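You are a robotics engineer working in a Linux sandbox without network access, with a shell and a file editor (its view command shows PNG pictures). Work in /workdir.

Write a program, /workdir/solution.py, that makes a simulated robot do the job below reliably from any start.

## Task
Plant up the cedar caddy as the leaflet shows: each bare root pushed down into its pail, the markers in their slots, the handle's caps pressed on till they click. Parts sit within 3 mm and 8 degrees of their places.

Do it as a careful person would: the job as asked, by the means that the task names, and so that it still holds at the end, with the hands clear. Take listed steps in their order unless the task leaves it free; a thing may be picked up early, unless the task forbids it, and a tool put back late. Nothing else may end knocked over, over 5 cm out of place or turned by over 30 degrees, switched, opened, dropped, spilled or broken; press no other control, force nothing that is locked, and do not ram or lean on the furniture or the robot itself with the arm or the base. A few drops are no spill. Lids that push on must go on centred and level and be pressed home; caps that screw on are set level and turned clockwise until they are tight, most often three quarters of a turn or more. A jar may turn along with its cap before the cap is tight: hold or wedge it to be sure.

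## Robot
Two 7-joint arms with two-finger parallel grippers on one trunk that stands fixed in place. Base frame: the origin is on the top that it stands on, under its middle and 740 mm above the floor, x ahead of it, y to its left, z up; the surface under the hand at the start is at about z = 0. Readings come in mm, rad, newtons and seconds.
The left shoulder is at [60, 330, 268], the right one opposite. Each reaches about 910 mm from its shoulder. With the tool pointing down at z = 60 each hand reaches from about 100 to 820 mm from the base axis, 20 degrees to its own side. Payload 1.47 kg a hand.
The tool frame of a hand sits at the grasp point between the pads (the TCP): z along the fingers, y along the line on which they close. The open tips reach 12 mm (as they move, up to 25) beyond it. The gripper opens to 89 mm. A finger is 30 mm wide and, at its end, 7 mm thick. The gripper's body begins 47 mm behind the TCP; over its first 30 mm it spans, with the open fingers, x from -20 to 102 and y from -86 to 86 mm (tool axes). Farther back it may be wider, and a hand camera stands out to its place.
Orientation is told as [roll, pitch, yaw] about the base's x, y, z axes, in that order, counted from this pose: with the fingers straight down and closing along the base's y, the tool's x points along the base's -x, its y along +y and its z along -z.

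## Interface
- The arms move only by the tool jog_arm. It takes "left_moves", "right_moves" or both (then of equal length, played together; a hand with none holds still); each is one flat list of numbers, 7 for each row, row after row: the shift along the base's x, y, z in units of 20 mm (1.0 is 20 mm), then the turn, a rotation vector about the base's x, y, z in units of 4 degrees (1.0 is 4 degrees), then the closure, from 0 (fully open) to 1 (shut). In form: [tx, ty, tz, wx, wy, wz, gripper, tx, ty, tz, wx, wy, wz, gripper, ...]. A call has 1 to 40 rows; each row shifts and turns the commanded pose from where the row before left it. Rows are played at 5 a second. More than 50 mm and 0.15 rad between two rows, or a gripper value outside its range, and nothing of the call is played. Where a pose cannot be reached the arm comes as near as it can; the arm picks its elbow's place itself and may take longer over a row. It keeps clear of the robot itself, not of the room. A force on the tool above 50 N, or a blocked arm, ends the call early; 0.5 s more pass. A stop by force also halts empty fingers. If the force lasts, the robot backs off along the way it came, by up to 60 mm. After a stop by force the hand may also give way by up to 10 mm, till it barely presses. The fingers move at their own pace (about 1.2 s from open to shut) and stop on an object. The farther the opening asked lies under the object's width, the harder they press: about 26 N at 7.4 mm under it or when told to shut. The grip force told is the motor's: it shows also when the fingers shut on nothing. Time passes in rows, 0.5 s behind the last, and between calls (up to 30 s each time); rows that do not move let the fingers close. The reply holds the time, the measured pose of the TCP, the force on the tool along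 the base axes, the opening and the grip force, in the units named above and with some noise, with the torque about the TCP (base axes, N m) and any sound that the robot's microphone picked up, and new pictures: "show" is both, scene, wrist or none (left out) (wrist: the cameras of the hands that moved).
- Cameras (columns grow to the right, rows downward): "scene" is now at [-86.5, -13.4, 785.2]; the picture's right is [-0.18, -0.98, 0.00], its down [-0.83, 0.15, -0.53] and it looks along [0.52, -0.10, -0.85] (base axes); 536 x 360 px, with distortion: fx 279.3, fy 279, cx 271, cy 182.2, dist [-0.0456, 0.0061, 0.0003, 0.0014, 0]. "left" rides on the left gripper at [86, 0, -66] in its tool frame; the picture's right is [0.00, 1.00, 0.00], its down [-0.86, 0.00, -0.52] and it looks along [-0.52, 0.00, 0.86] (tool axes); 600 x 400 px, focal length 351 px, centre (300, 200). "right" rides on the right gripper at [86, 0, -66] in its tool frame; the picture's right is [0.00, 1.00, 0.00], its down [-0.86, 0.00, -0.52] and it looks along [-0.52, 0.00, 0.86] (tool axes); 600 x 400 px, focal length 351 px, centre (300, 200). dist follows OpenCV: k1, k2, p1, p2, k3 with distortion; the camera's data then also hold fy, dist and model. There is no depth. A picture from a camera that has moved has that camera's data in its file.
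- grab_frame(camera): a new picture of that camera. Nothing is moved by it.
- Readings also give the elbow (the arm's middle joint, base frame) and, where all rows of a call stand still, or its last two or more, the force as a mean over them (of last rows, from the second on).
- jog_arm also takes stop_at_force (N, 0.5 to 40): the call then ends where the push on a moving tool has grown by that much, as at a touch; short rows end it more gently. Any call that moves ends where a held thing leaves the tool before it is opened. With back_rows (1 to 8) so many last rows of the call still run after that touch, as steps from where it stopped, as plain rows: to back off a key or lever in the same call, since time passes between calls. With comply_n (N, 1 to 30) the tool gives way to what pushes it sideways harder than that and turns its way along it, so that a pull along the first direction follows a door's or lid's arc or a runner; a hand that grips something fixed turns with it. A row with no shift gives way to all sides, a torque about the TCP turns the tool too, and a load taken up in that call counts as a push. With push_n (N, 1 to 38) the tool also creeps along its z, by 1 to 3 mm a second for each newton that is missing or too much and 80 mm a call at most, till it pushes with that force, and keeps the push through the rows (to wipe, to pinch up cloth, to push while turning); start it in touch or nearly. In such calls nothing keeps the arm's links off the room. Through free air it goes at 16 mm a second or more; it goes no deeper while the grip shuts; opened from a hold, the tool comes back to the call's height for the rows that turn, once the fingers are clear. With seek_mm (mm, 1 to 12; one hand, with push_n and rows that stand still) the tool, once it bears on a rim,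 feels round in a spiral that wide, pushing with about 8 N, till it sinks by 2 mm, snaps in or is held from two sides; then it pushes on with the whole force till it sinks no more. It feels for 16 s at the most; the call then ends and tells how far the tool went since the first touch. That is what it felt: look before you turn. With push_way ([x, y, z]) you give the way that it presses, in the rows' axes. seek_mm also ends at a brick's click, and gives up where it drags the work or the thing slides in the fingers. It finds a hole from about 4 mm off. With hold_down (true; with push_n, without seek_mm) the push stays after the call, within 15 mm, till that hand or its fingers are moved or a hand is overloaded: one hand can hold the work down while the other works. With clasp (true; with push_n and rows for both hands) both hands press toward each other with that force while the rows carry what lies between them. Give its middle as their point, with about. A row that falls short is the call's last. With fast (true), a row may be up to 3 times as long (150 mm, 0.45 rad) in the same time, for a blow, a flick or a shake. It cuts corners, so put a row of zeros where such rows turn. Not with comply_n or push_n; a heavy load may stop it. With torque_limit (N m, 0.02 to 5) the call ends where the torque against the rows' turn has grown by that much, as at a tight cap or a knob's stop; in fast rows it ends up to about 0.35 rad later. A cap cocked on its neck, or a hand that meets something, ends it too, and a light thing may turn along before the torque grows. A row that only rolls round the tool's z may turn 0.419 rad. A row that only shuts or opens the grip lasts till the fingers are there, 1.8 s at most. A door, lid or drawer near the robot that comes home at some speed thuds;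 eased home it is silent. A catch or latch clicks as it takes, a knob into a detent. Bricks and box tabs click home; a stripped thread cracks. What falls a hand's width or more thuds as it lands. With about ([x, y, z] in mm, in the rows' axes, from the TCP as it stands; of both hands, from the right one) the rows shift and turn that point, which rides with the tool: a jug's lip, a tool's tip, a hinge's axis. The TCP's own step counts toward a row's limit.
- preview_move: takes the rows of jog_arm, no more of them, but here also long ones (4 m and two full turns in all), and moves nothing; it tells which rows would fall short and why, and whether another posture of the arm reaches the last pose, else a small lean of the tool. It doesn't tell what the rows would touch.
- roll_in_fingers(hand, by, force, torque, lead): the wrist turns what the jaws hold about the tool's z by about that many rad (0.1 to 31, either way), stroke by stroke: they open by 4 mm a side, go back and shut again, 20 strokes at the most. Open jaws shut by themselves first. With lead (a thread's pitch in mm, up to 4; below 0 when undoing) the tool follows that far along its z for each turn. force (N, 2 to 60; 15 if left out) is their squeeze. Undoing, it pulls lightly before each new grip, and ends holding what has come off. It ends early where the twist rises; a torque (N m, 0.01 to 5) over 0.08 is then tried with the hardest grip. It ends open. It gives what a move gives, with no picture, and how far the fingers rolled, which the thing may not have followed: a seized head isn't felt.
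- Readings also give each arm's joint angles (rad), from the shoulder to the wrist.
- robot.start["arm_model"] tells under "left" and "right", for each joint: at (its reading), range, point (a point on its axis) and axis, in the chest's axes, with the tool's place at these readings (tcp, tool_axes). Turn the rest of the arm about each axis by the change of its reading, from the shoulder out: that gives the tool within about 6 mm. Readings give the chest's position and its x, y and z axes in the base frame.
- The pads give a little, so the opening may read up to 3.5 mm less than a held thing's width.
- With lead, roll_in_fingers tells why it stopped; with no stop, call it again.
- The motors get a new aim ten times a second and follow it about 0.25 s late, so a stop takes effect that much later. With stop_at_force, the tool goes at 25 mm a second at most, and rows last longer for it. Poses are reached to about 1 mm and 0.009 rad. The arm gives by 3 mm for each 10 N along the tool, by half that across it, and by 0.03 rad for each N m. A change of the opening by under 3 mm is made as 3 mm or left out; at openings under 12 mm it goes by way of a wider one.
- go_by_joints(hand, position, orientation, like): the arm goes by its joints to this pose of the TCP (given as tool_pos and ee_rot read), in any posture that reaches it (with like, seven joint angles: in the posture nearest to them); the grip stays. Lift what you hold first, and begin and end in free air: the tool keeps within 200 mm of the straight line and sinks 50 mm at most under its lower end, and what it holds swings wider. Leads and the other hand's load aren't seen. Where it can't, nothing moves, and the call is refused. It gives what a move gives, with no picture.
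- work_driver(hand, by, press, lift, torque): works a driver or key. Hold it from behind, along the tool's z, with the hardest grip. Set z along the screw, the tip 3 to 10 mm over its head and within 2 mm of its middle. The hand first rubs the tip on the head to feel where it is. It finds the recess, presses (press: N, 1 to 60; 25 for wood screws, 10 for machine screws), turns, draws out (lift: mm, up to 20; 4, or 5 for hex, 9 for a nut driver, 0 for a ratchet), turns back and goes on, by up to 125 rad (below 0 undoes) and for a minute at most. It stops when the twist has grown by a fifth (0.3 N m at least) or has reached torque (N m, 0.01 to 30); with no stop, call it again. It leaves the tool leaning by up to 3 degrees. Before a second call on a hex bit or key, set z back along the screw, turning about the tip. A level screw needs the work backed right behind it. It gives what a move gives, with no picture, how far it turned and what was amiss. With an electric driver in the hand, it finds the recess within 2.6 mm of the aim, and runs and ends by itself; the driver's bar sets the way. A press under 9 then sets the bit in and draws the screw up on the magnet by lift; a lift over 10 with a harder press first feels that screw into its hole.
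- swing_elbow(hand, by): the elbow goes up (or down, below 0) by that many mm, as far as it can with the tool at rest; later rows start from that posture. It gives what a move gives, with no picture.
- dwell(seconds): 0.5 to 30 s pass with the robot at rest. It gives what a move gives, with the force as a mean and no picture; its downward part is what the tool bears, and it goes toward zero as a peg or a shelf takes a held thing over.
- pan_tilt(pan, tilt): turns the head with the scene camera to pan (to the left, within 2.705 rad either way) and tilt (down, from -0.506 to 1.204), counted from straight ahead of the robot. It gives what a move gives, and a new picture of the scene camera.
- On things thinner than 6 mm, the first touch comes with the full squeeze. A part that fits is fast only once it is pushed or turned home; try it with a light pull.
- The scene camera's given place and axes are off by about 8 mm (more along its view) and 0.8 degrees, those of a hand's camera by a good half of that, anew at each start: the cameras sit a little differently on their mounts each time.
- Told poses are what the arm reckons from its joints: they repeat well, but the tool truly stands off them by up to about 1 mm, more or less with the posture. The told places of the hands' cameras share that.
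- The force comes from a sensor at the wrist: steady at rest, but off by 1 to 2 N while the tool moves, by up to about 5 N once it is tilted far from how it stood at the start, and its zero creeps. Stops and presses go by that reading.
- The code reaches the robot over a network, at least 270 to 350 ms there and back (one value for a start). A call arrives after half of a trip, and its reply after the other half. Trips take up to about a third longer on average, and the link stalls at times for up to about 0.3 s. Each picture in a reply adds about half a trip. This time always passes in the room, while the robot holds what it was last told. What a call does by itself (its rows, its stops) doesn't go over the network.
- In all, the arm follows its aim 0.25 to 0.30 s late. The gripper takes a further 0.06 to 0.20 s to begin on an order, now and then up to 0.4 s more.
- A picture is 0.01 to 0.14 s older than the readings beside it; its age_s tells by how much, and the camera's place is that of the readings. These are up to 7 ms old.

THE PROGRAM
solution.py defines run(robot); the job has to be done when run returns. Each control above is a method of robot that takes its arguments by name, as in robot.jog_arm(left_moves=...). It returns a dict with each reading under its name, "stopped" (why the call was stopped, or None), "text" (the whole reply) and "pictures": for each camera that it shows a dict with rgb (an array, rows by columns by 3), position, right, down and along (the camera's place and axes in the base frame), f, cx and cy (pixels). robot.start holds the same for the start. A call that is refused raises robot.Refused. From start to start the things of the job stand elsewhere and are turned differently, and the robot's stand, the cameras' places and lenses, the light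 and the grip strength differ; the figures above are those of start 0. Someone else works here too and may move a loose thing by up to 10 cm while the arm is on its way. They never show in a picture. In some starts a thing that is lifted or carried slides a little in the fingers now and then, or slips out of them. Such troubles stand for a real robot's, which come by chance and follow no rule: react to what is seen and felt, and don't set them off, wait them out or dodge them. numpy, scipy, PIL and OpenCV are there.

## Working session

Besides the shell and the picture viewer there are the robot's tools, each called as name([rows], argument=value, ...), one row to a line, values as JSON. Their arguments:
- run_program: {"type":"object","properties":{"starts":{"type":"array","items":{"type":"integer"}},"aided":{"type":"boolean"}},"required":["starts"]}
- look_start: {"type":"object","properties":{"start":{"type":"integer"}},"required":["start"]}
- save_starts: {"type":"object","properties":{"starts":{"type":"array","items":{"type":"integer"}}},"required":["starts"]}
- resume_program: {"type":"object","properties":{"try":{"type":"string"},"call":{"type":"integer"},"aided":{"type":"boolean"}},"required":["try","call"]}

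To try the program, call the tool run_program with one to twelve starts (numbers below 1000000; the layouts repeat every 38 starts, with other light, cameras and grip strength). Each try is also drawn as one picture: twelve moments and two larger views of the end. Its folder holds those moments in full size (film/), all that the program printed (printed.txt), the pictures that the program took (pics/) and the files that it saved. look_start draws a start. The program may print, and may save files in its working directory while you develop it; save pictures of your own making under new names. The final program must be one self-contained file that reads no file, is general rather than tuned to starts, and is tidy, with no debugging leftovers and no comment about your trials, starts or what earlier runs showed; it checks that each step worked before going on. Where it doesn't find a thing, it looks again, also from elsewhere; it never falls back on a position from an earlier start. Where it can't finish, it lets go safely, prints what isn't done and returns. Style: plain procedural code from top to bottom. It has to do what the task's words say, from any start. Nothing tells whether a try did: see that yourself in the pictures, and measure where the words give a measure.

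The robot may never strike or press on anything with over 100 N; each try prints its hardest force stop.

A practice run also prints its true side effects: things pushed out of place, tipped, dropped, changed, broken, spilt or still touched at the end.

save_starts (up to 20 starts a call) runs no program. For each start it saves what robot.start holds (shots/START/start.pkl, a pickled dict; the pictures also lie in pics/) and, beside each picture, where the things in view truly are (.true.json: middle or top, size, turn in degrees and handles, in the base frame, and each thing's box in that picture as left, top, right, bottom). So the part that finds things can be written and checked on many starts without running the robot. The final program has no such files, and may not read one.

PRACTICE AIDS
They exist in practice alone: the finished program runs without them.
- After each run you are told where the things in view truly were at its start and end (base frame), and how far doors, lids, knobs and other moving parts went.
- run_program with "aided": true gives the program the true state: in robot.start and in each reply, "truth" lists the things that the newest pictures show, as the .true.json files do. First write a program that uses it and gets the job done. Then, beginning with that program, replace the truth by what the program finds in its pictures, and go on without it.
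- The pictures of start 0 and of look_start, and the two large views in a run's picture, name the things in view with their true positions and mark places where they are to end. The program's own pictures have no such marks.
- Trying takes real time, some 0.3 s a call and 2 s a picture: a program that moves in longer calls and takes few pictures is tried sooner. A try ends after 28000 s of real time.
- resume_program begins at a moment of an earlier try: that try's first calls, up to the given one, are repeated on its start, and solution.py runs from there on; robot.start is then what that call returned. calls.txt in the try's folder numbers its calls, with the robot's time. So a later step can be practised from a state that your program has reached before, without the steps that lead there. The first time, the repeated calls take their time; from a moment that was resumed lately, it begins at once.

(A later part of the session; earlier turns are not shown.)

run_program(starts=[112,113,114,115,116,117,118,119,120,121])

```text
start 112: the program ran to its end; ended at 2082 s after 1057 calls; force stops 0; side effects: none; picture: runs/059_start112/film.png
truly, at the start (base frame, mm): small green pail middle [524.0, 238.0, 33.0], turned 109.0 degrees; green marker middle [475.0, 185.0, 40.0], turned -90.0 degrees; small yellow pail middle [300.0, 130.0, 33.0], turned -90.0 degrees; yellow marker middle [475.0, 45.0, 40.0], turned -90.0 degrees; small white pail middle [405.0, 130.0, 33.0], turned 165.0 degrees; white marker middle [475.0, 255.0, 40.0], turned -90.0 degrees; small blue pail middle [369.0, 303.0, 33.0], turned 153.0 degrees; blue marker middle [475.0, 115.0, 40.0], turned -90.0 degrees; handle bar middle [166.0, -140.0, 11.0], turned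 101.0 degrees; bare-root pale rosette middle [418.0, -314.0, 38.0], turned -90.0 degrees; bare-root blue rosette middle [481.0, -341.0, 31.0], turned 14.0 degrees; bare-root red rosette middle [383.0, -489.0, 13.0], turned 107.0 degrees; bare-root pink rosette middle [486.0, -470.0, 31.0], turned -167.0 degrees; wooden cap middle [276.0, -455.0, 19.0], turned -3.0 degrees; wooden cap middle [217.0, -438.0, 19.0], turned 31.0 degrees; cedar caddy middle [365.0, -90.0, 84.0], turned -90.0 degrees
truly, at the end (base frame, mm): small green pail middle [374.0, 12.0, 41.0], turned -158.0 degrees; green marker middle [325.0, 12.0, 48.0], turned -90.0 degrees; small yellow pail middle [376.0, -56.0, 41.0], turned -141.0 degrees; yellow marker middle [325.0, -56.0, 48.0], turned -90.0 degrees; small white pail middle [374.0, -124.0, 41.0], turned 175.0 degrees; white marker middle [326.0, -124.0, 48.0], turned 90.0 degrees; small blue pail middle [376.0, -192.0, 41.0], turned 82.0 degrees; blue marker middle [326.0, -192.0, 48.0], turned -90.0 degrees; handle bar middle [375.0, -89.0, 140.0], turned 90.0 degrees; bare-root pale rosette middle [373.0, 10.0, 62.0], turned -13.0 degrees; bare-root blue rosette middle [374.0, -57.0, 62.0], turned 54.0 degrees; bare-root red rosette middle [372.0, -125.0, 62.0], turned -114.0 degrees; bare-root pink rosette middle [376.0, -192.0, 62.0], turned 8.0 degrees; wooden cap middle [375.0, -240.0, 159.0], turned -45.0 degrees; wooden cap middle [375.0, 60.0, 159.0], turned 111.0 degrees; yellow t-shirt middle [232.0, -798.0, 2.0], its own corners (two of the hem, then the upper outer ends) [[-27.0, -980.0, 2.0], [-27.0, -616.0, 3.0], [359.0, -523.0, 3.0], [359.0, -1072.0, 3.0]], the middle of its top edge [456.0, -798.0, 2.0], 100% lying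 open
Done: seating the pails.
Done: planting the rosettes.
A part has slipped out of the left hand.
A part has slipped out of the left hand.
Done: setting the markers.
Done: fitting the handle bar.
Done: pressing on the caps.

start 113: the program ran to its end; ended at 1859 s after 978 calls; force stops 0; side effects: none; picture: runs/059_start113/film.png
truly, at the start (base frame, mm): small green pail middle [387.0, 474.0, 33.0], turned -28.0 degrees; green marker middle [475.0, 385.0, 40.0], turned -90.0 degrees; small yellow pail middle [300.0, 330.0, 33.0], turned -90.0 degrees; yellow marker middle [475.0, 245.0, 40.0], turned -90.0 degrees; small white pail middle [390.0, 330.0, 33.0], turned -90.0 degrees; white marker middle [475.0, 455.0, 40.0], turned -90.0 degrees; small blue pail middle [295.0, 481.0, 33.0], turned -127.0 degrees; blue marker middle [475.0, 315.0, 40.0], turned -90.0 degrees; handle bar middle [261.0, 1.0, 24.0], turned 89.0 degrees; bare-root pale rosette middle [385.0, -280.0, 31.0], turned 70.0 degrees; bare-root blue rosette middle [482.0, -259.0, 31.0], turned 64.0 degrees; bare-root red rosette middle [501.0, -134.0, 17.0], turned 33.0 degrees; bare-root pink rosette middle [303.0, -285.0, 31.0], turned -72.0 degrees; wooden cap middle [67.0, 84.0, 11.0], turned 114.0 degrees; wooden cap middle [158.0, 5.0, 11.0], turned -97.0 degrees; caddy leaflet middle [636.0, 110.0, 134.0], turned -90.0 degrees
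truly, at the end (base frame, mm): small green pail middle [375.0, 213.0, 41.0], turned 30.0 degrees; green marker middle [324.0, 211.0, 48.0], turned -90.0 degrees; small yellow pail middle [374.0, 144.0, 41.0], turned -150.0 degrees; yellow marker middle [324.0, 144.0, 48.0], turned -90.0 degrees; small white pail middle [374.0, 77.0, 41.0], turned -180.0 degrees; white marker middle [325.0, 76.0, 48.0], turned -90.0 degrees; small blue pail middle [376.0, 8.0, 41.0], turned 128.0 degrees; blue marker middle [325.0, 8.0, 48.0], turned -90.0 degrees; handle bar middle [375.0, 111.0, 140.0], turned 90.0 degrees; bare-root pale rosette middle [373.0, 211.0, 62.0], turned -40.0 degrees; bare-root blue rosette middle [374.0, 141.0, 62.0], turned 121.0 degrees; bare-root red rosette middle [376.0, 75.0, 62.0], turned -15.0 degrees; bare-root pink rosette middle [376.0, 9.0, 62.0], turned -1.0 degrees; wooden cap middle [375.0, -40.0, 159.0], turned 50.0 degrees; wooden cap middle [375.0, 260.0, 159.0], turned -32.0 degrees; yellow t-shirt middle [232.0, -598.0, 2.0], its own corners (two of the hem, then the upper outer ends) [[-28.0, -780.0, 2.0], [-28.0, -416.0, 3.0], [359.0, -324.0, 3.0], [359.0, -873.0, 3.0]], the middle of its top edge [456.0, -598.0, 2.0], 100% lying open
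Done: seating the pails.
Done: planting the rosettes.
Done: setting the markers.
Done: fitting the handle bar.
Done: pressing on the caps.

start 114: the program ran to its end; ended at 2359 s after 1323 calls; force stops 0; side effects: none; picture: runs/059_start114/film.png
truly, at the start (base frame, mm): small green pail middle [427.0, 229.0, 33.0], turned -164.0 degrees; green marker middle [475.0, 185.0, 40.0], turned -90.0 degrees; small yellow pail middle [300.0, 130.0, 33.0], turned -90.0 degrees; yellow marker middle [475.0, 45.0, 40.0], turned -90.0 degrees; small white pail middle [378.0, 110.0, 33.0], turned -176.0 degrees; white marker middle [475.0, 255.0, 40.0], turned -90.0 degrees; small blue pail middle [325.0, 302.0, 33.0], turned -90.0 degrees; blue marker middle [475.0, 115.0, 40.0], turned -90.0 degrees; handle bar middle [250.0, -90.0, 25.0], turned -90.0 degrees; bare-root pale rosette middle [500.0, -263.0, 31.0], turned 176.0 degrees; bare-root blue rosette middle [371.0, -476.0, 31.0], turned -4.0 degrees; bare-root red rosette middle [512.0, -378.0, 17.0], turned -73.0 degrees; bare-root pink rosette middle [463.0, -475.0, 31.0], turned -54.0 degrees; wooden cap middle [259.0, -438.0, 19.0], turned 99.0 degrees; wooden cap middle [207.0, -120.0, 19.0], turned -87.0 degrees; cedar caddy middle [365.0, -90.0, 84.0], turned -90.0 degrees
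truly, at the end (base frame, mm): small green pail middle [376.0, 11.0, 41.0], turned -64.0 degrees; green marker middle [326.0, 11.0, 48.0], turned -90.0 degrees; small yellow pail middle [375.0, -56.0, 41.0], turned -141.0 degrees; yellow marker middle [326.0, -57.0, 48.0], turned -90.0 degrees; small white pail middle [375.0, -125.0, 41.0], turned -173.0 degrees; white marker middle [325.0, -124.0, 48.0], turned -90.0 degrees; small blue pail middle [375.0, -193.0, 41.0], turned -160.0 degrees; blue marker middle [325.0, -193.0, 48.0], turned -90.0 degrees; handle bar middle [375.0, -90.0, 140.0], turned -90.0 degrees; bare-root pale rosette middle [374.0, 11.0, 62.0], turned -79.0 degrees; bare-root blue rosette middle [376.0, -59.0, 62.0], turned 133.0 degrees; bare-root red rosette middle [377.0, -123.0, 62.0], turned 101.0 degrees; bare-root pink rosette middle [375.0, -192.0, 62.0], turned 79.0 degrees; wooden cap middle [375.0, 59.0, 159.0], turned 150.0 degrees; wooden cap middle [375.0, -241.0, 159.0], turned -129.0 degrees; yellow t-shirt middle [232.0, -798.0, 2.0], its own corners (two of the hem, then the upper outer ends) [[-28.0, -980.0, 2.0], [-28.0, -616.0, 3.0], [359.0, -524.0, 3.0], [359.0, -1073.0, 3.0]], the middle of its top edge [456.0, -798.0, 2.0], 100% lying open
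Done: seating the pails.
A part has slipped out of the left hand.
Done: planting the rosettes.
Done: setting the markers.
Done: fitting the handle bar.
Done: pressing on the caps.

start 115: the program ran to its end; ended at 1869 s after 977 calls; force stops 0; side effects: none; picture: runs/059_start115/film.png
truly, at the start (base frame, mm): small green pail middle [522.0, 306.0, 33.0], turned -168.0 degrees; green marker middle [475.0, 185.0, 40.0], turned -90.0 degrees; small yellow pail middle [303.0, 109.0, 33.0], turned 88.0 degrees; yellow marker middle [475.0, 45.0, 40.0], turned -90.0 degrees; small white pail middle [390.0, 130.0, 33.0], turned -90.0 degrees; white marker middle [475.0, 255.0, 40.0], turned -90.0 degrees; small blue pail middle [320.0, 303.0, 33.0], turned -111.0 degrees; blue marker middle [475.0, 115.0, 40.0], turned -90.0 degrees; handle bar middle [170.0, -9.0, 12.0], turned -75.0 degrees; bare-root pale rosette middle [422.0, -464.0, 31.0], turned -90.0 degrees; bare-root blue rosette middle [493.0, -387.0, 31.0], turned -49.0 degrees; bare-root red rosette middle [316.0, -527.0, 11.0], turned 103.0 degrees; bare-root pink rosette middle [331.0, -316.0, 38.0], turned -90.0 degrees; wooden cap middle [247.0, -408.0, 19.0], turned 19.0 degrees; wooden cap middle [277.0, -310.0, 19.0], turned -123.0 degrees; cedar caddy middle [365.0, -90.0, 84.0], turned -90.0 degrees
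truly, at the end (base frame, mm): small green pail middle [374.0, 13.0, 41.0], turned -89.0 degrees; green marker middle [325.0, 13.0, 48.0], turned -90.0 degrees; small yellow pail middle [375.0, -55.0, 41.0], turned 98.0 degrees; yellow marker middle [325.0, -54.0, 48.0], turned -89.0 degrees; small white pail middle [375.0, -122.0, 41.0], turned 159.0 degrees; white marker middle [324.0, -123.0, 48.0], turned -89.0 degrees; small blue pail middle [375.0, -192.0, 41.0], turned 180.0 degrees; blue marker middle [325.0, -190.0, 48.0], turned -90.0 degrees; handle bar middle [374.0, -89.0, 140.0], turned -90.0 degrees; bare-root pale rosette middle [376.0, 12.0, 62.0], turned 74.0 degrees; bare-root blue rosette middle [373.0, -54.0, 62.0], turned 2.0 degrees; bare-root red rosette middle [377.0, -121.0, 62.0], turned 73.0 degrees; bare-root pink rosette middle [376.0, -191.0, 62.0], turned 1.0 degrees; wooden cap middle [375.0, 61.0, 159.0], turned 78.0 degrees; wooden cap middle [374.0, -239.0, 159.0], turned -97.0 degrees; yellow t-shirt middle [232.0, -798.0, 2.0], its own corners (two of the hem, then the upper outer ends) [[-27.0, -980.0, 2.0], [-27.0, -616.0, 2.0], [360.0, -524.0, 2.0], [359.0, -1072.0, 2.0]], the middle of its top edge [456.0, -798.0, 2.0], 100% lying open
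Done: seating the pails.
Done: planting the rosettes.
Done: setting the markers.
Done: fitting the handle bar.
Done: pressing on the caps.

start 116: the program ran to its end; ended at 1840 s after 940 calls; force stops 0; side effects: none; picture: runs/059_start116/film.png
truly, at the start (base frame, mm): small green pail middle [319.0, 321.0, 31.0], turned -121.0 degrees; green marker middle [475.0, 185.0, 40.0], turned -90.0 degrees; small yellow pail middle [300.0, 130.0, 33.0], turned -90.0 degrees; yellow marker middle [475.0, 45.0, 40.0], turned -90.0 degrees; small white pail middle [390.0, 130.0, 33.0], turned -90.0 degrees; white marker middle [475.0, 255.0, 40.0], turned -90.0 degrees; small blue pail middle [417.0, 264.0, 33.0], turned 3.0 degrees; blue marker middle [475.0, 115.0, 40.0], turned -90.0 degrees; handle bar middle [250.0, -90.0, 25.0], turned -90.0 degrees; bare-root pale rosette middle [486.0, -379.0, 31.0], turned 44.0 degrees; bare-root blue rosette middle [331.0, -398.0, 38.0], turned -90.0 degrees; bare-root red rosette middle [346.0, -489.0, 13.0], turned 139.0 degrees; bare-root pink rosette middle [481.0, -459.0, 31.0], turned 7.0 degrees; wooden cap middle [178.0, -46.0, 12.0], turned 110.0 degrees; wooden cap middle [158.0, -139.0, 11.0], turned -10.0 degrees; cedar caddy middle [365.0, -90.0, 84.0], turned -90.0 degrees
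truly, at the end (base frame, mm): small green pail middle [375.0, 12.0, 41.0], turned -130.0 degrees; green marker middle [325.0, 12.0, 48.0], turned -89.0 degrees; small yellow pail middle [375.0, -56.0, 41.0], turned -140.0 degrees; yellow marker middle [325.0, -55.0, 48.0], turned -90.0 degrees; small white pail middle [375.0, -124.0, 41.0], turned -81.0 degrees; white marker middle [325.0, -124.0, 48.0], turned -90.0 degrees; small blue pail middle [374.0, -191.0, 41.0], turned -67.0 degrees; blue marker middle [326.0, -192.0, 48.0], turned -90.0 degrees; handle bar middle [375.0, -89.0, 140.0], turned -90.0 degrees; bare-root pale rosette middle [377.0, 12.0, 62.0], turned 119.0 degrees; bare-root blue rosette middle [376.0, -54.0, 62.0], turned -100.0 degrees; bare-root red rosette middle [372.0, -124.0, 62.0], turned -137.0 degrees; bare-root pink rosette middle [373.0, -191.0, 62.0], turned 133.0 degrees; wooden cap middle [374.0, 60.0, 159.0], turned -64.0 degrees; wooden cap middle [375.0, -240.0, 159.0], turned -48.0 degrees; yellow t-shirt middle [232.0, -798.0, 2.0], its own corners (two of the hem, then the upper outer ends) [[-27.0, -980.0, 2.0], [-27.0, -616.0, 3.0], [359.0, -523.0, 3.0], [359.0, -1072.0, 3.0]], the middle of its top edge [456.0, -798.0, 2.0], 100% lying open
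Done: seating the pails.
Done: planting the rosettes.
Done: setting the markers.
Done: fitting the handle bar.
Done: pressing on the caps.

start 117: the program ran to its end; ended at 1796 s after 950 calls; force stops 0; side effects: none; picture: runs/059_start117/film.png
truly, at the start (base frame, mm): small green pail middle [302.0, 321.0, 31.0], turned -170.0 degrees; green marker middle [475.0, 185.0, 40.0], turned -90.0 degrees; small yellow pail middle [323.0, 119.0, 33.0], turned 17.0 degrees; yellow marker middle [475.0, 45.0, 40.0], turned -90.0 degrees; small white pail middle [429.0, 112.0, 33.0], turned -95.0 degrees; white marker middle [475.0, 255.0, 40.0], turned -90.0 degrees; small blue pail middle [543.0, 188.0, 30.0], turned -144.0 degrees; blue marker middle [475.0, 115.0, 40.0], turned -90.0 degrees; handle bar middle [174.0, -243.0, 7.0], turned -89.0 degrees; bare-root pale rosette middle [496.0, -132.0, 31.0], turned -89.0 degrees; bare-root blue rosette middle [331.0, -398.0, 38.0], turned -90.0 degrees; bare-root red rosette middle [433.0, -473.0, 17.0], turned -70.0 degrees; bare-root pink rosette middle [324.0, -501.0, 23.0], turned -154.0 degrees; wooden cap middle [244.0, 18.0, 19.0], turned -10.0 degrees; wooden cap middle [219.0, -189.0, 19.0], turned 54.0 degrees; cedar caddy middle [365.0, -90.0, 84.0], turned -90.0 degrees
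truly, at the end (base frame, mm): small green pail middle [374.0, 12.0, 41.0], turned 168.0 degrees; green marker middle [325.0, 12.0, 48.0], turned -90.0 degrees; small yellow pail middle [374.0, -56.0, 41.0], turned 47.0 degrees; yellow marker middle [324.0, -56.0, 48.0], turned -89.0 degrees; small white pail middle [374.0, -125.0, 41.0], turned -136.0 degrees; white marker middle [325.0, -123.0, 48.0], turned -90.0 degrees; small blue pail middle [375.0, -192.0, 41.0], turned 154.0 degrees; blue marker middle [325.0, -192.0, 48.0], turned -90.0 degrees; handle bar middle [374.0, -91.0, 140.0], turned -90.0 degrees; bare-root pale rosette middle [373.0, 10.0, 62.0], turned -18.0 degrees; bare-root blue rosette middle [375.0, -55.0, 62.0], turned -110.0 degrees; bare-root red rosette middle [372.0, -124.0, 62.0], turned -151.0 degrees; bare-root pink rosette middle [376.0, -191.0, 62.0], turned -4.0 degrees; wooden cap middle [374.0, 60.0, 159.0], turned 39.0 degrees; wooden cap middle [374.0, -240.0, 159.0], turned 44.0 degrees; yellow t-shirt middle [232.0, -798.0, 2.0], its own corners (two of the hem, then the upper outer ends) [[-27.0, -980.0, 2.0], [-27.0, -616.0, 3.0], [359.0, -523.0, 3.0], [359.0, -1072.0, 3.0]], the middle of its top edge [456.0, -798.0, 2.0], 100% lying open
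Done: seating the pails.
Done: planting the rosettes.
Done: setting the markers.
Done: fitting the handle bar.
Done: pressing on the caps.

start 118: the program ran to its end; ended at 2060 s after 1074 calls; force stops 0; side effects: none; picture: runs/059_start118/film.png
truly, at the start (base frame, mm): small green pail middle [373.0, 198.0, 33.0], turned -102.0 degrees; green marker middle [475.0, 85.0, 40.0], turned -90.0 degrees; small yellow pail middle [300.0, 30.0, 33.0], turned -90.0 degrees; yellow marker middle [475.0, -55.0, 40.0], turned -90.0 degrees; small white pail middle [403.0, 25.0, 33.0], turned -69.0 degrees; white marker middle [475.0, 155.0, 40.0], turned -90.0 degrees; small blue pail middle [300.0, 120.0, 33.0], turned -90.0 degrees; blue marker middle [475.0, 15.0, 40.0], turned -90.0 degrees; handle bar middle [161.0, -128.0, 7.0], turned 90.0 degrees; bare-root pale rosette middle [504.0, -515.0, 31.0], turned -156.0 degrees; bare-root blue rosette middle [456.0, -589.0, 31.0], turned 81.0 degrees; bare-root red rosette middle [480.0, -426.0, 17.0], turned 101.0 degrees; bare-root pink rosette middle [331.0, -416.0, 38.0], turned -90.0 degrees; caddy leaflet middle [636.0, -190.0, 134.0], turned -90.0 degrees; cedar caddy middle [365.0, -190.0, 84.0], turned -90.0 degrees; planting board middle [365.0, -190.0, 18.0], turned -90.0 degrees
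truly, at the end (base frame, mm): small green pail middle [374.0, -87.0, 41.0], turned -3.0 degrees; green marker middle [324.0, -87.0, 48.0], turned -90.0 degrees; small yellow pail middle [374.0, -156.0, 41.0], turned -81.0 degrees; yellow marker middle [325.0, -156.0, 48.0], turned -90.0 degrees; small white pail middle [374.0, -224.0, 41.0], turned -49.0 degrees; white marker middle [325.0, -224.0, 48.0], turned -90.0 degrees; small blue pail middle [374.0, -293.0, 41.0], turned -112.0 degrees; blue marker middle [324.0, -292.0, 48.0], turned -90.0 degrees; handle bar middle [375.0, -189.0, 140.0], turned 90.0 degrees; bare-root pale rosette middle [373.0, -90.0, 62.0], turned -5.0 degrees; bare-root blue rosette middle [372.0, -157.0, 62.0], turned 60.0 degrees; bare-root red rosette middle [372.0, -226.0, 62.0], turned -99.0 degrees; bare-root pink rosette middle [375.0, -292.0, 62.0], turned -6.0 degrees; wooden cap middle [375.0, -40.0, 159.0], turned -21.0 degrees; wooden cap middle [374.0, -340.0, 159.0], turned 140.0 degrees; yellow t-shirt middle [232.0, -898.0, 2.0], its own corners (two of the hem, then the upper outer ends) [[-28.0, -1080.0, 2.0], [-28.0, -716.0, 3.0], [359.0, -624.0, 3.0], [359.0, -1173.0, 3.0]], the middle of its top edge [456.0, -898.0, 2.0], 100% lying open
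A part has slipped out of the left hand.
Done: seating the pails.
Done: planting the rosettes.
Done: setting the markers.
Done: fitting the handle bar.
Done: pressing on the caps.

start 119: the program ran to its end; ended at 2203 s after 1142 calls; force stops 4, the hardest at 74 N; side effects: none; picture: runs/059_start119/film.png
truly, at the start (base frame, mm): small green pail middle [543.0, 297.0, 30.0], turned 63.0 degrees; green marker middle [475.0, 185.0, 40.0], turned -90.0 degrees; small yellow pail middle [300.0, 130.0, 33.0], turned -90.0 degrees; yellow marker middle [475.0, 45.0, 40.0], turned -90.0 degrees; small white pail middle [474.0, -55.0, 33.0], turned -69.0 degrees; white marker middle [475.0, 255.0, 40.0], turned -90.0 degrees; small blue pail middle [316.0, 307.0, 33.0], turned -82.0 degrees; blue marker middle [475.0, 115.0, 40.0], turned -90.0 degrees; handle bar middle [179.0, 45.0, 13.0], turned 107.0 degrees; bare-root pale rosette middle [387.0, -477.0, 31.0], turned -111.0 degrees; bare-root blue rosette middle [321.0, -468.0, 31.0], turned 11.0 degrees; bare-root red rosette middle [502.0, -347.0, 17.0], turned -38.0 degrees; bare-root pink rosette middle [331.0, -316.0, 38.0], turned -90.0 degrees; wooden cap middle [248.0, -270.0, 19.0], turned 22.0 degrees; wooden cap middle [246.0, -462.0, 19.0], turned 35.0 degrees; cedar caddy middle [365.0, -90.0, 84.0], turned -90.0 degrees
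truly, at the end (base frame, mm): small green pail middle [375.0, 12.0, 41.0], turned -55.0 degrees; green marker middle [325.0, 12.0, 48.0], turned -90.0 degrees; small yellow pail middle [375.0, -55.0, 41.0], turned -130.0 degrees; yellow marker middle [325.0, -56.0, 48.0], turned -90.0 degrees; small white pail middle [374.0, -123.0, 41.0], turned -88.0 degrees; white marker middle [325.0, -124.0, 48.0], turned -90.0 degrees; small blue pail middle [375.0, -191.0, 41.0], turned -152.0 degrees; blue marker middle [325.0, -192.0, 48.0], turned -90.0 degrees; handle bar middle [374.0, -89.0, 140.0], turned 90.0 degrees; bare-root pale rosette middle [375.0, 14.0, 62.0], turned -157.0 degrees; bare-root blue rosette middle [376.0, -58.0, 62.0], turned 137.0 degrees; bare-root red rosette middle [372.0, -125.0, 62.0], turned -95.0 degrees; bare-root pink rosette middle [376.0, -191.0, 62.0], turned -42.0 degrees; wooden cap middle [375.0, -240.0, 159.0], turned 48.0 degrees; wooden cap middle [374.0, 60.0, 159.0], turned 115.0 degrees; yellow t-shirt middle [232.0, -798.0, 2.0], its own corners (two of the hem, then the upper outer ends) [[-28.0, -980.0, 2.0], [-28.0, -616.0, 3.0], [359.0, -524.0, 3.0], [359.0, -1073.0, 3.0]], the middle of its top edge [456.0, -798.0, 2.0], 100% lying open
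A part has slipped out of the left hand.
Done: seating the pails.
A part has slipped out of the right hand.
Done: planting the rosettes.
Done: setting the markers.
Done: fitting the handle bar.
Done: pressing on the caps.

start 120: the program ran to its end; ended at 4430 s after 1752 calls; force stops 0; side effects: none; picture: runs/059_start120/film.png
truly, at the start (base frame, mm): small green pail middle [424.0, 215.0, 33.0], turned -112.0 degrees; green marker middle [475.0, 135.0, 40.0], turned -90.0 degrees; small yellow pail middle [483.0, -168.0, 33.0], turned -45.0 degrees; yellow marker middle [475.0, -5.0, 40.0], turned -90.0 degrees; small white pail middle [390.0, 80.0, 33.0], turned -90.0 degrees; white marker middle [475.0, 205.0, 40.0], turned -90.0 degrees; small blue pail middle [313.0, 219.0, 33.0], turned 11.0 degrees; blue marker middle [475.0, 65.0, 40.0], turned -90.0 degrees; handle bar middle [215.0, -96.0, 19.0], turned 105.0 degrees; bare-root pale rosette middle [498.0, -445.0, 31.0], turned 134.0 degrees; bare-root blue rosette middle [384.0, -519.0, 31.0], turned -179.0 degrees; bare-root red rosette middle [493.0, -383.0, 17.0], turned 172.0 degrees; bare-root pink rosette middle [331.0, -366.0, 38.0], turned -90.0 degrees; wooden cap middle [210.0, -387.0, 19.0], turned -123.0 degrees; wooden cap middle [222.0, -491.0, 19.0], turned -4.0 degrees; cedar caddy middle [365.0, -140.0, 84.0], turned -90.0 degrees
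truly, at the end (base frame, mm): small green pail middle [375.0, -38.0, 41.0], turned -157.0 degrees; green marker middle [325.0, -39.0, 48.0], turned -90.0 degrees; small yellow pail middle [375.0, -108.0, 41.0], turned -6.0 degrees; yellow marker middle [327.0, 135.0, 40.0], turned 60.0 degrees; small white pail middle [376.0, -175.0, 41.0], turned 159.0 degrees; white marker middle [324.0, -176.0, 48.0], turned -90.0 degrees; small blue pail middle [376.0, -243.0, 41.0], turned -69.0 degrees; blue marker middle [325.0, -244.0, 48.0], turned -90.0 degrees; handle bar middle [215.0, -96.0, 19.0], turned 105.0 degrees; bare-root pale rosette middle [376.0, -36.0, 62.0], turned 175.0 degrees; bare-root blue rosette middle [374.0, -106.0, 62.0], turned -46.0 degrees; bare-root red rosette middle [378.0, -177.0, 62.0], turned 7.0 degrees; bare-root pink rosette middle [377.0, -243.0, 62.0], turned -54.0 degrees; wooden cap middle [210.0, -387.0, 19.0], turned -123.0 degrees; wooden cap middle [222.0, -491.0, 19.0], turned -4.0 degrees; yellow t-shirt middle [232.0, -848.0, 2.0], its own corners (two of the hem, then the upper outer ends) [[-27.0, -1030.0, 2.0], [-27.0, -666.0, 3.0], [359.0, -573.0, 3.0], [359.0, -1122.0, 3.0]], the middle of its top edge [456.0, -848.0, 2.0], 100% lying open
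A part has slipped out of the left hand.
A part has slipped out of the left hand.
Done: seating the pails.
A part has slipped out of the right hand.
A part has slipped out of the right hand.
Done: planting the rosettes.
A part has slipped out of the left hand.
Stopped: the markers could not all be set. Not done: setting the markers, fitting the handle bar, pressing on the caps.

start 121: the program ran to its end; ended at 2000 s after 1043 calls; force stops 0; side effects: none; picture: runs/059_start121/film.png
truly, at the start (base frame, mm): small green pail middle [435.0, 277.0, 30.0], turned -92.0 degrees; green marker middle [475.0, 135.0, 40.0], turned -90.0 degrees; small yellow pail middle [300.0, 80.0, 33.0], turned -90.0 degrees; yellow marker middle [475.0, -5.0, 40.0], turned -90.0 degrees; small white pail middle [467.0, -105.0, 33.0], turned 176.0 degrees; white marker middle [475.0, 205.0, 40.0], turned -90.0 degrees; small blue pail middle [319.0, 188.0, 33.0], turned -73.0 degrees; blue marker middle [475.0, 65.0, 40.0], turned -90.0 degrees; handle bar middle [180.0, -389.0, 12.0], turned 96.0 degrees; bare-root pale rosette middle [477.0, -411.0, 31.0], turned -163.0 degrees; bare-root blue rosette middle [389.0, -546.0, 23.0], turned -78.0 degrees; bare-root red rosette middle [508.0, -475.0, 17.0], turned -13.0 degrees; bare-root pink rosette middle [331.0, -366.0, 38.0], turned -90.0 degrees; wooden cap middle [274.0, -106.0, 19.0], turned 46.0 degrees; wooden cap middle [214.0, -128.0, 19.0], turned 4.0 degrees; cedar caddy middle [365.0, -140.0, 84.0], turned -90.0 degrees
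truly, at the end (base frame, mm): small green pail middle [375.0, -38.0, 41.0], turned -98.0 degrees; green marker middle [325.0, -37.0, 48.0], turned -90.0 degrees; small yellow pail middle [375.0, -105.0, 41.0], turned -81.0 degrees; yellow marker middle [324.0, -105.0, 48.0], turned -90.0 degrees; small white pail middle [374.0, -173.0, 41.0], turned 146.0 degrees; white marker middle [324.0, -173.0, 48.0], turned -90.0 degrees; small blue pail middle [375.0, -241.0, 41.0], turned -123.0 degrees; blue marker middle [325.0, -242.0, 48.0], turned -90.0 degrees; handle bar middle [375.0, -140.0, 140.0], turned 90.0 degrees; bare-root pale rosette middle [373.0, -37.0, 62.0], turned -107.0 degrees; bare-root blue rosette middle [373.0, -106.0, 62.0], turned 50.0 degrees; bare-root red rosette middle [372.0, -175.0, 62.0], turned -88.0 degrees; bare-root pink rosette middle [377.0, -241.0, 62.0], turned -52.0 degrees; wooden cap middle [375.0, -289.0, 159.0], turned -106.0 degrees; wooden cap middle [374.0, 11.0, 159.0], turned 9.0 degrees; yellow t-shirt middle [232.0, -848.0, 2.0], its own corners (two of the hem, then the upper outer ends) [[-27.0, -1030.0, 2.0], [-27.0, -666.0, 3.0], [359.0, -573.0, 3.0], [359.0, -1122.0, 3.0]], the middle of its top edge [456.0, -848.0, 2.0], 100% lying open
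Done: seating the pails.
Done: planting the rosettes.
Done: setting the markers.
Done: fitting the handle bar.
Done: pressing on the caps.
```

```bash
cd /workdir && ls runs/059_start120 runs/059_start119 && md5sum solution.py && ls runs/059_start120/pics | wc -l && ls runs/059_start120/pics | tail -20 && grep -n -i "stop" runs/059_start119/calls.txt | grep -v stop_at_force | head -20; head -5 runs/059_start119/calls.txt | cut -c1-300
```

```text
runs/059_start119:
calls.txt
film
film.png
pics
printed.txt
solution.py

runs/059_start120:
calls.txt
film
film.png
pics
printed.txt
solution.py
5bf7d23bf997701e54866e7fe4a883f6  solution.py
1028
932_right.json
932_right.png
972_left.json
972_left.png
974_left.json
974_left.png
976_left.json
976_left.png
978_left.json
978_left.png
982_right.json
982_right.png
985_right.json
985_right.png
987_right.json
987_right.png
989_right.json
989_right.png
991_right.json
991_right.png
1 7.6 s jog_arm
2 15.3 s jog_arm
3 20.1 s jog_arm
4 20.3 s grab_frame
5 24.5 s jog_arm
```

View /workdir/runs/059_start120/film.png

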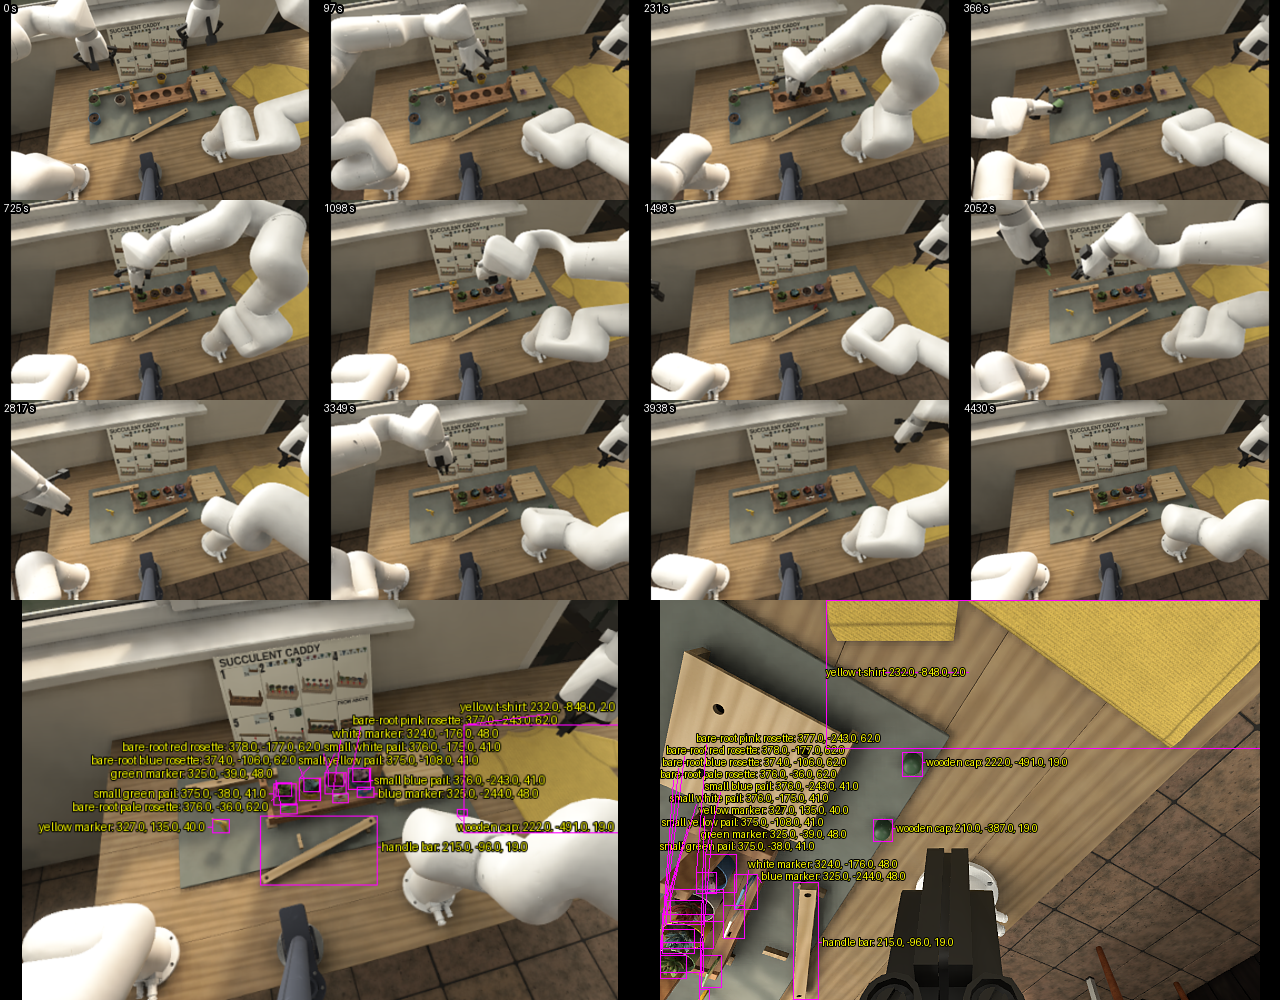

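View /workdir/runs/059_start119/film.png

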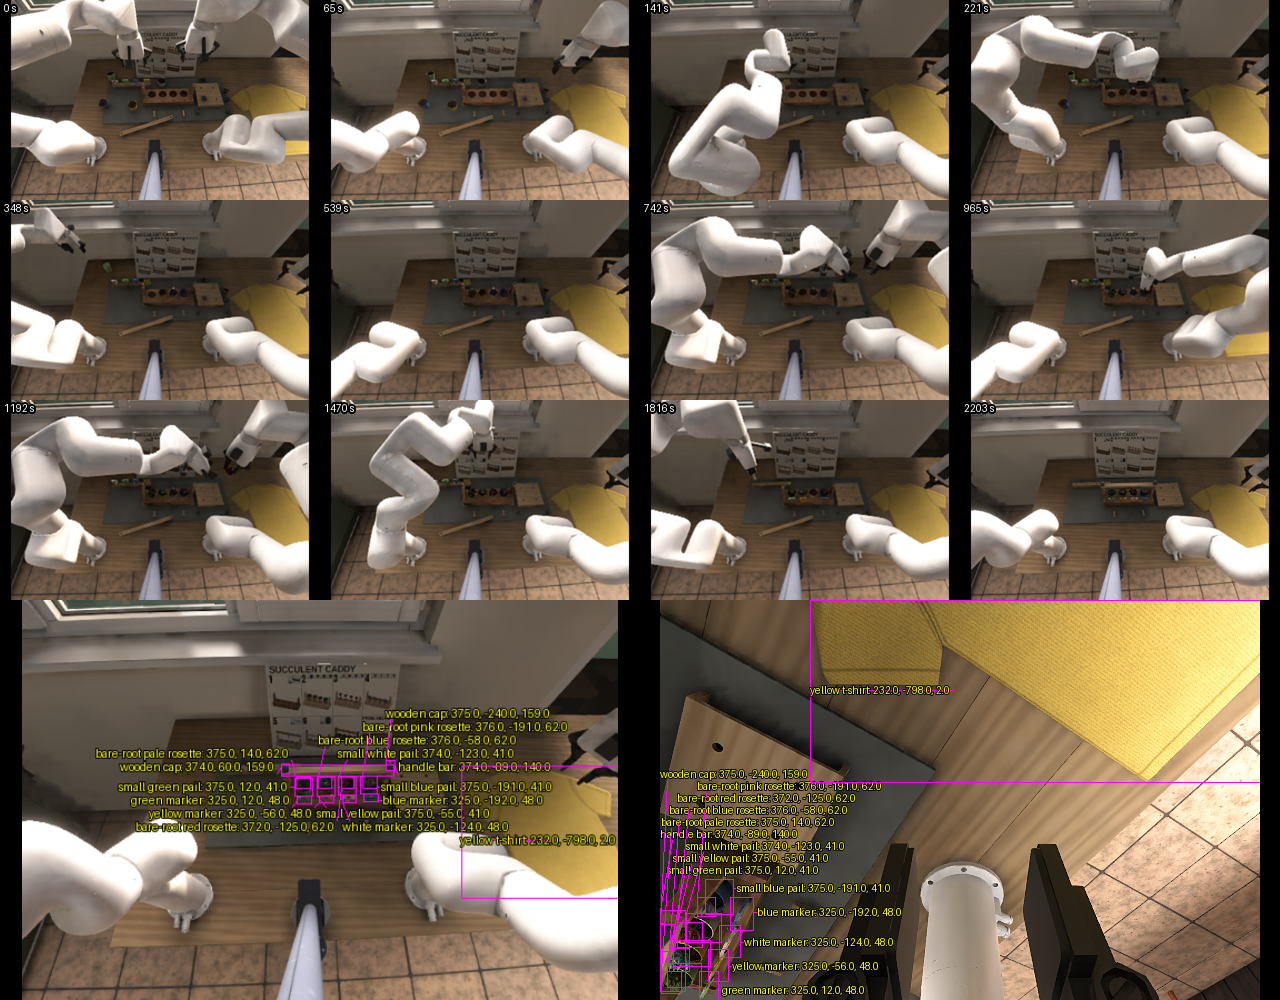

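```bash
cd /workdir && cmp solution.py runs/059_start112/solution.py && echo "solution.py is the file that ran in 059"; stat -c '%y %n' solution.py runs/059_start1*/film.png runs/059_start1*/calls.txt; echo; cat runs/059_start119/printed.txt; awk 'NF>4' runs/059_start119/calls.txt | head -20
python - <<'E'
import numpy as np
# rosette middles of the nine finished tries, counted from the nominal pail places: x, y, turn
cy={112:-90,113:110,114:-90,115:-90,116:-90,117:-90,118:-190,119:-90,121:-140}
d={112:[(373,10,-13),(374,-57,54),(372,-125,-114),(376,-192,8)],113:[(373,211,-40),(374,141,121),(376,75,-15),(376,9,-1)],
114:[(374,11,-79),(376,-59,133),(377,-123,101),(375,-192,79)],115:[(376,12,74),(373,-54,2),(377,-121,73),(376,-191,1)],
116:[(377,12,119),(376,-54,-100),(372,-124,-137),(373,-191,133)],117:[(373,10,-18),(375,-55,-110),(372,-124,-151),(376,-191,-4)],
118:[(373,-90,-5),(372,-157,60),(372,-226,-99),(375,-292,-6)],119:[(375,14,-157),(376,-58,137),(372,-125,-95),(376,-191,-42)],
121:[(373,-37,-107),(373,-106,50),(372,-175,-88),(377,-241,-52)]}
for k,(n,o) in enumerate(zip("pale blue red pink".split(),(102,34,-34,-102))):
    z=np.array([complex(d[s][k][0]-375,d[s][k][1]-cy[s]-o) for s in d]); t=np.exp(1j*np.radians([d[s][k][2] for s in d]))
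    a=(z/t).mean(); print(n,"raw max %.1f"%abs(z).max(),"offset turning with the plant %.1f"%abs(a),"rest max %.1f"%abs(z-a*t).max())
E
```

```text
solution.py is the file that ran in 059
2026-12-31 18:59:30.245147741 +0000 solution.py
1970-01-01 00:00:00.000000000 +0000 runs/059_start112/film.png
1970-01-01 00:00:00.000000000 +0000 runs/059_start113/film.png
1970-01-01 00:00:00.000000000 +0000 runs/059_start114/film.png
1970-01-01 00:00:00.000000000 +0000 runs/059_start115/film.png
1970-01-01 00:00:00.000000000 +0000 runs/059_start116/film.png
1970-01-01 00:00:00.000000000 +0000 runs/059_start117/film.png
1970-01-01 00:00:00.000000000 +0000 runs/059_start118/film.png
1970-01-01 00:00:00.000000000 +0000 runs/059_start119/film.png
1970-01-01 00:00:00.000000000 +0000 runs/059_start120/film.png
1970-01-01 00:00:00.000000000 +0000 runs/059_start121/film.png
1970-01-01 00:00:00.000000000 +0000 runs/059_start112/calls.txt
1970-01-01 00:00:00.000000000 +0000 runs/059_start113/calls.txt
1970-01-01 00:00:00.000000000 +0000 runs/059_start114/calls.txt
1970-01-01 00:00:00.000000000 +0000 runs/059_start115/calls.txt
1970-01-01 00:00:00.000000000 +0000 runs/059_start116/calls.txt
1970-01-01 00:00:00.000000000 +0000 runs/059_start117/calls.txt
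1970-01-01 00:00:00.000000000 +0000 runs/059_start118/calls.txt
1970-01-01 00:00:00.000000000 +0000 runs/059_start119/calls.txt
1970-01-01 00:00:00.000000000 +0000 runs/059_start120/calls.txt
1970-01-01 00:00:00.000000000 +0000 runs/059_start121/calls.txt

A part has slipped out of the left hand.
Done: seating the pails.
A part has slipped out of the right hand.
Done: planting the rosettes.
Done: setting the markers.
Done: fitting the handle bar.
Done: pressing on the caps.
pale raw max 2.8 offset turning with the plant 2.0 rest max 1.7
blue raw max 3.2 offset turning with the plant 2.2 rest max 1.8
red raw max 3.6 offset turning with the plant 2.8 rest max 1.9
pink raw max 2.2 offset turning with the plant 1.1 rest max 1.4
```

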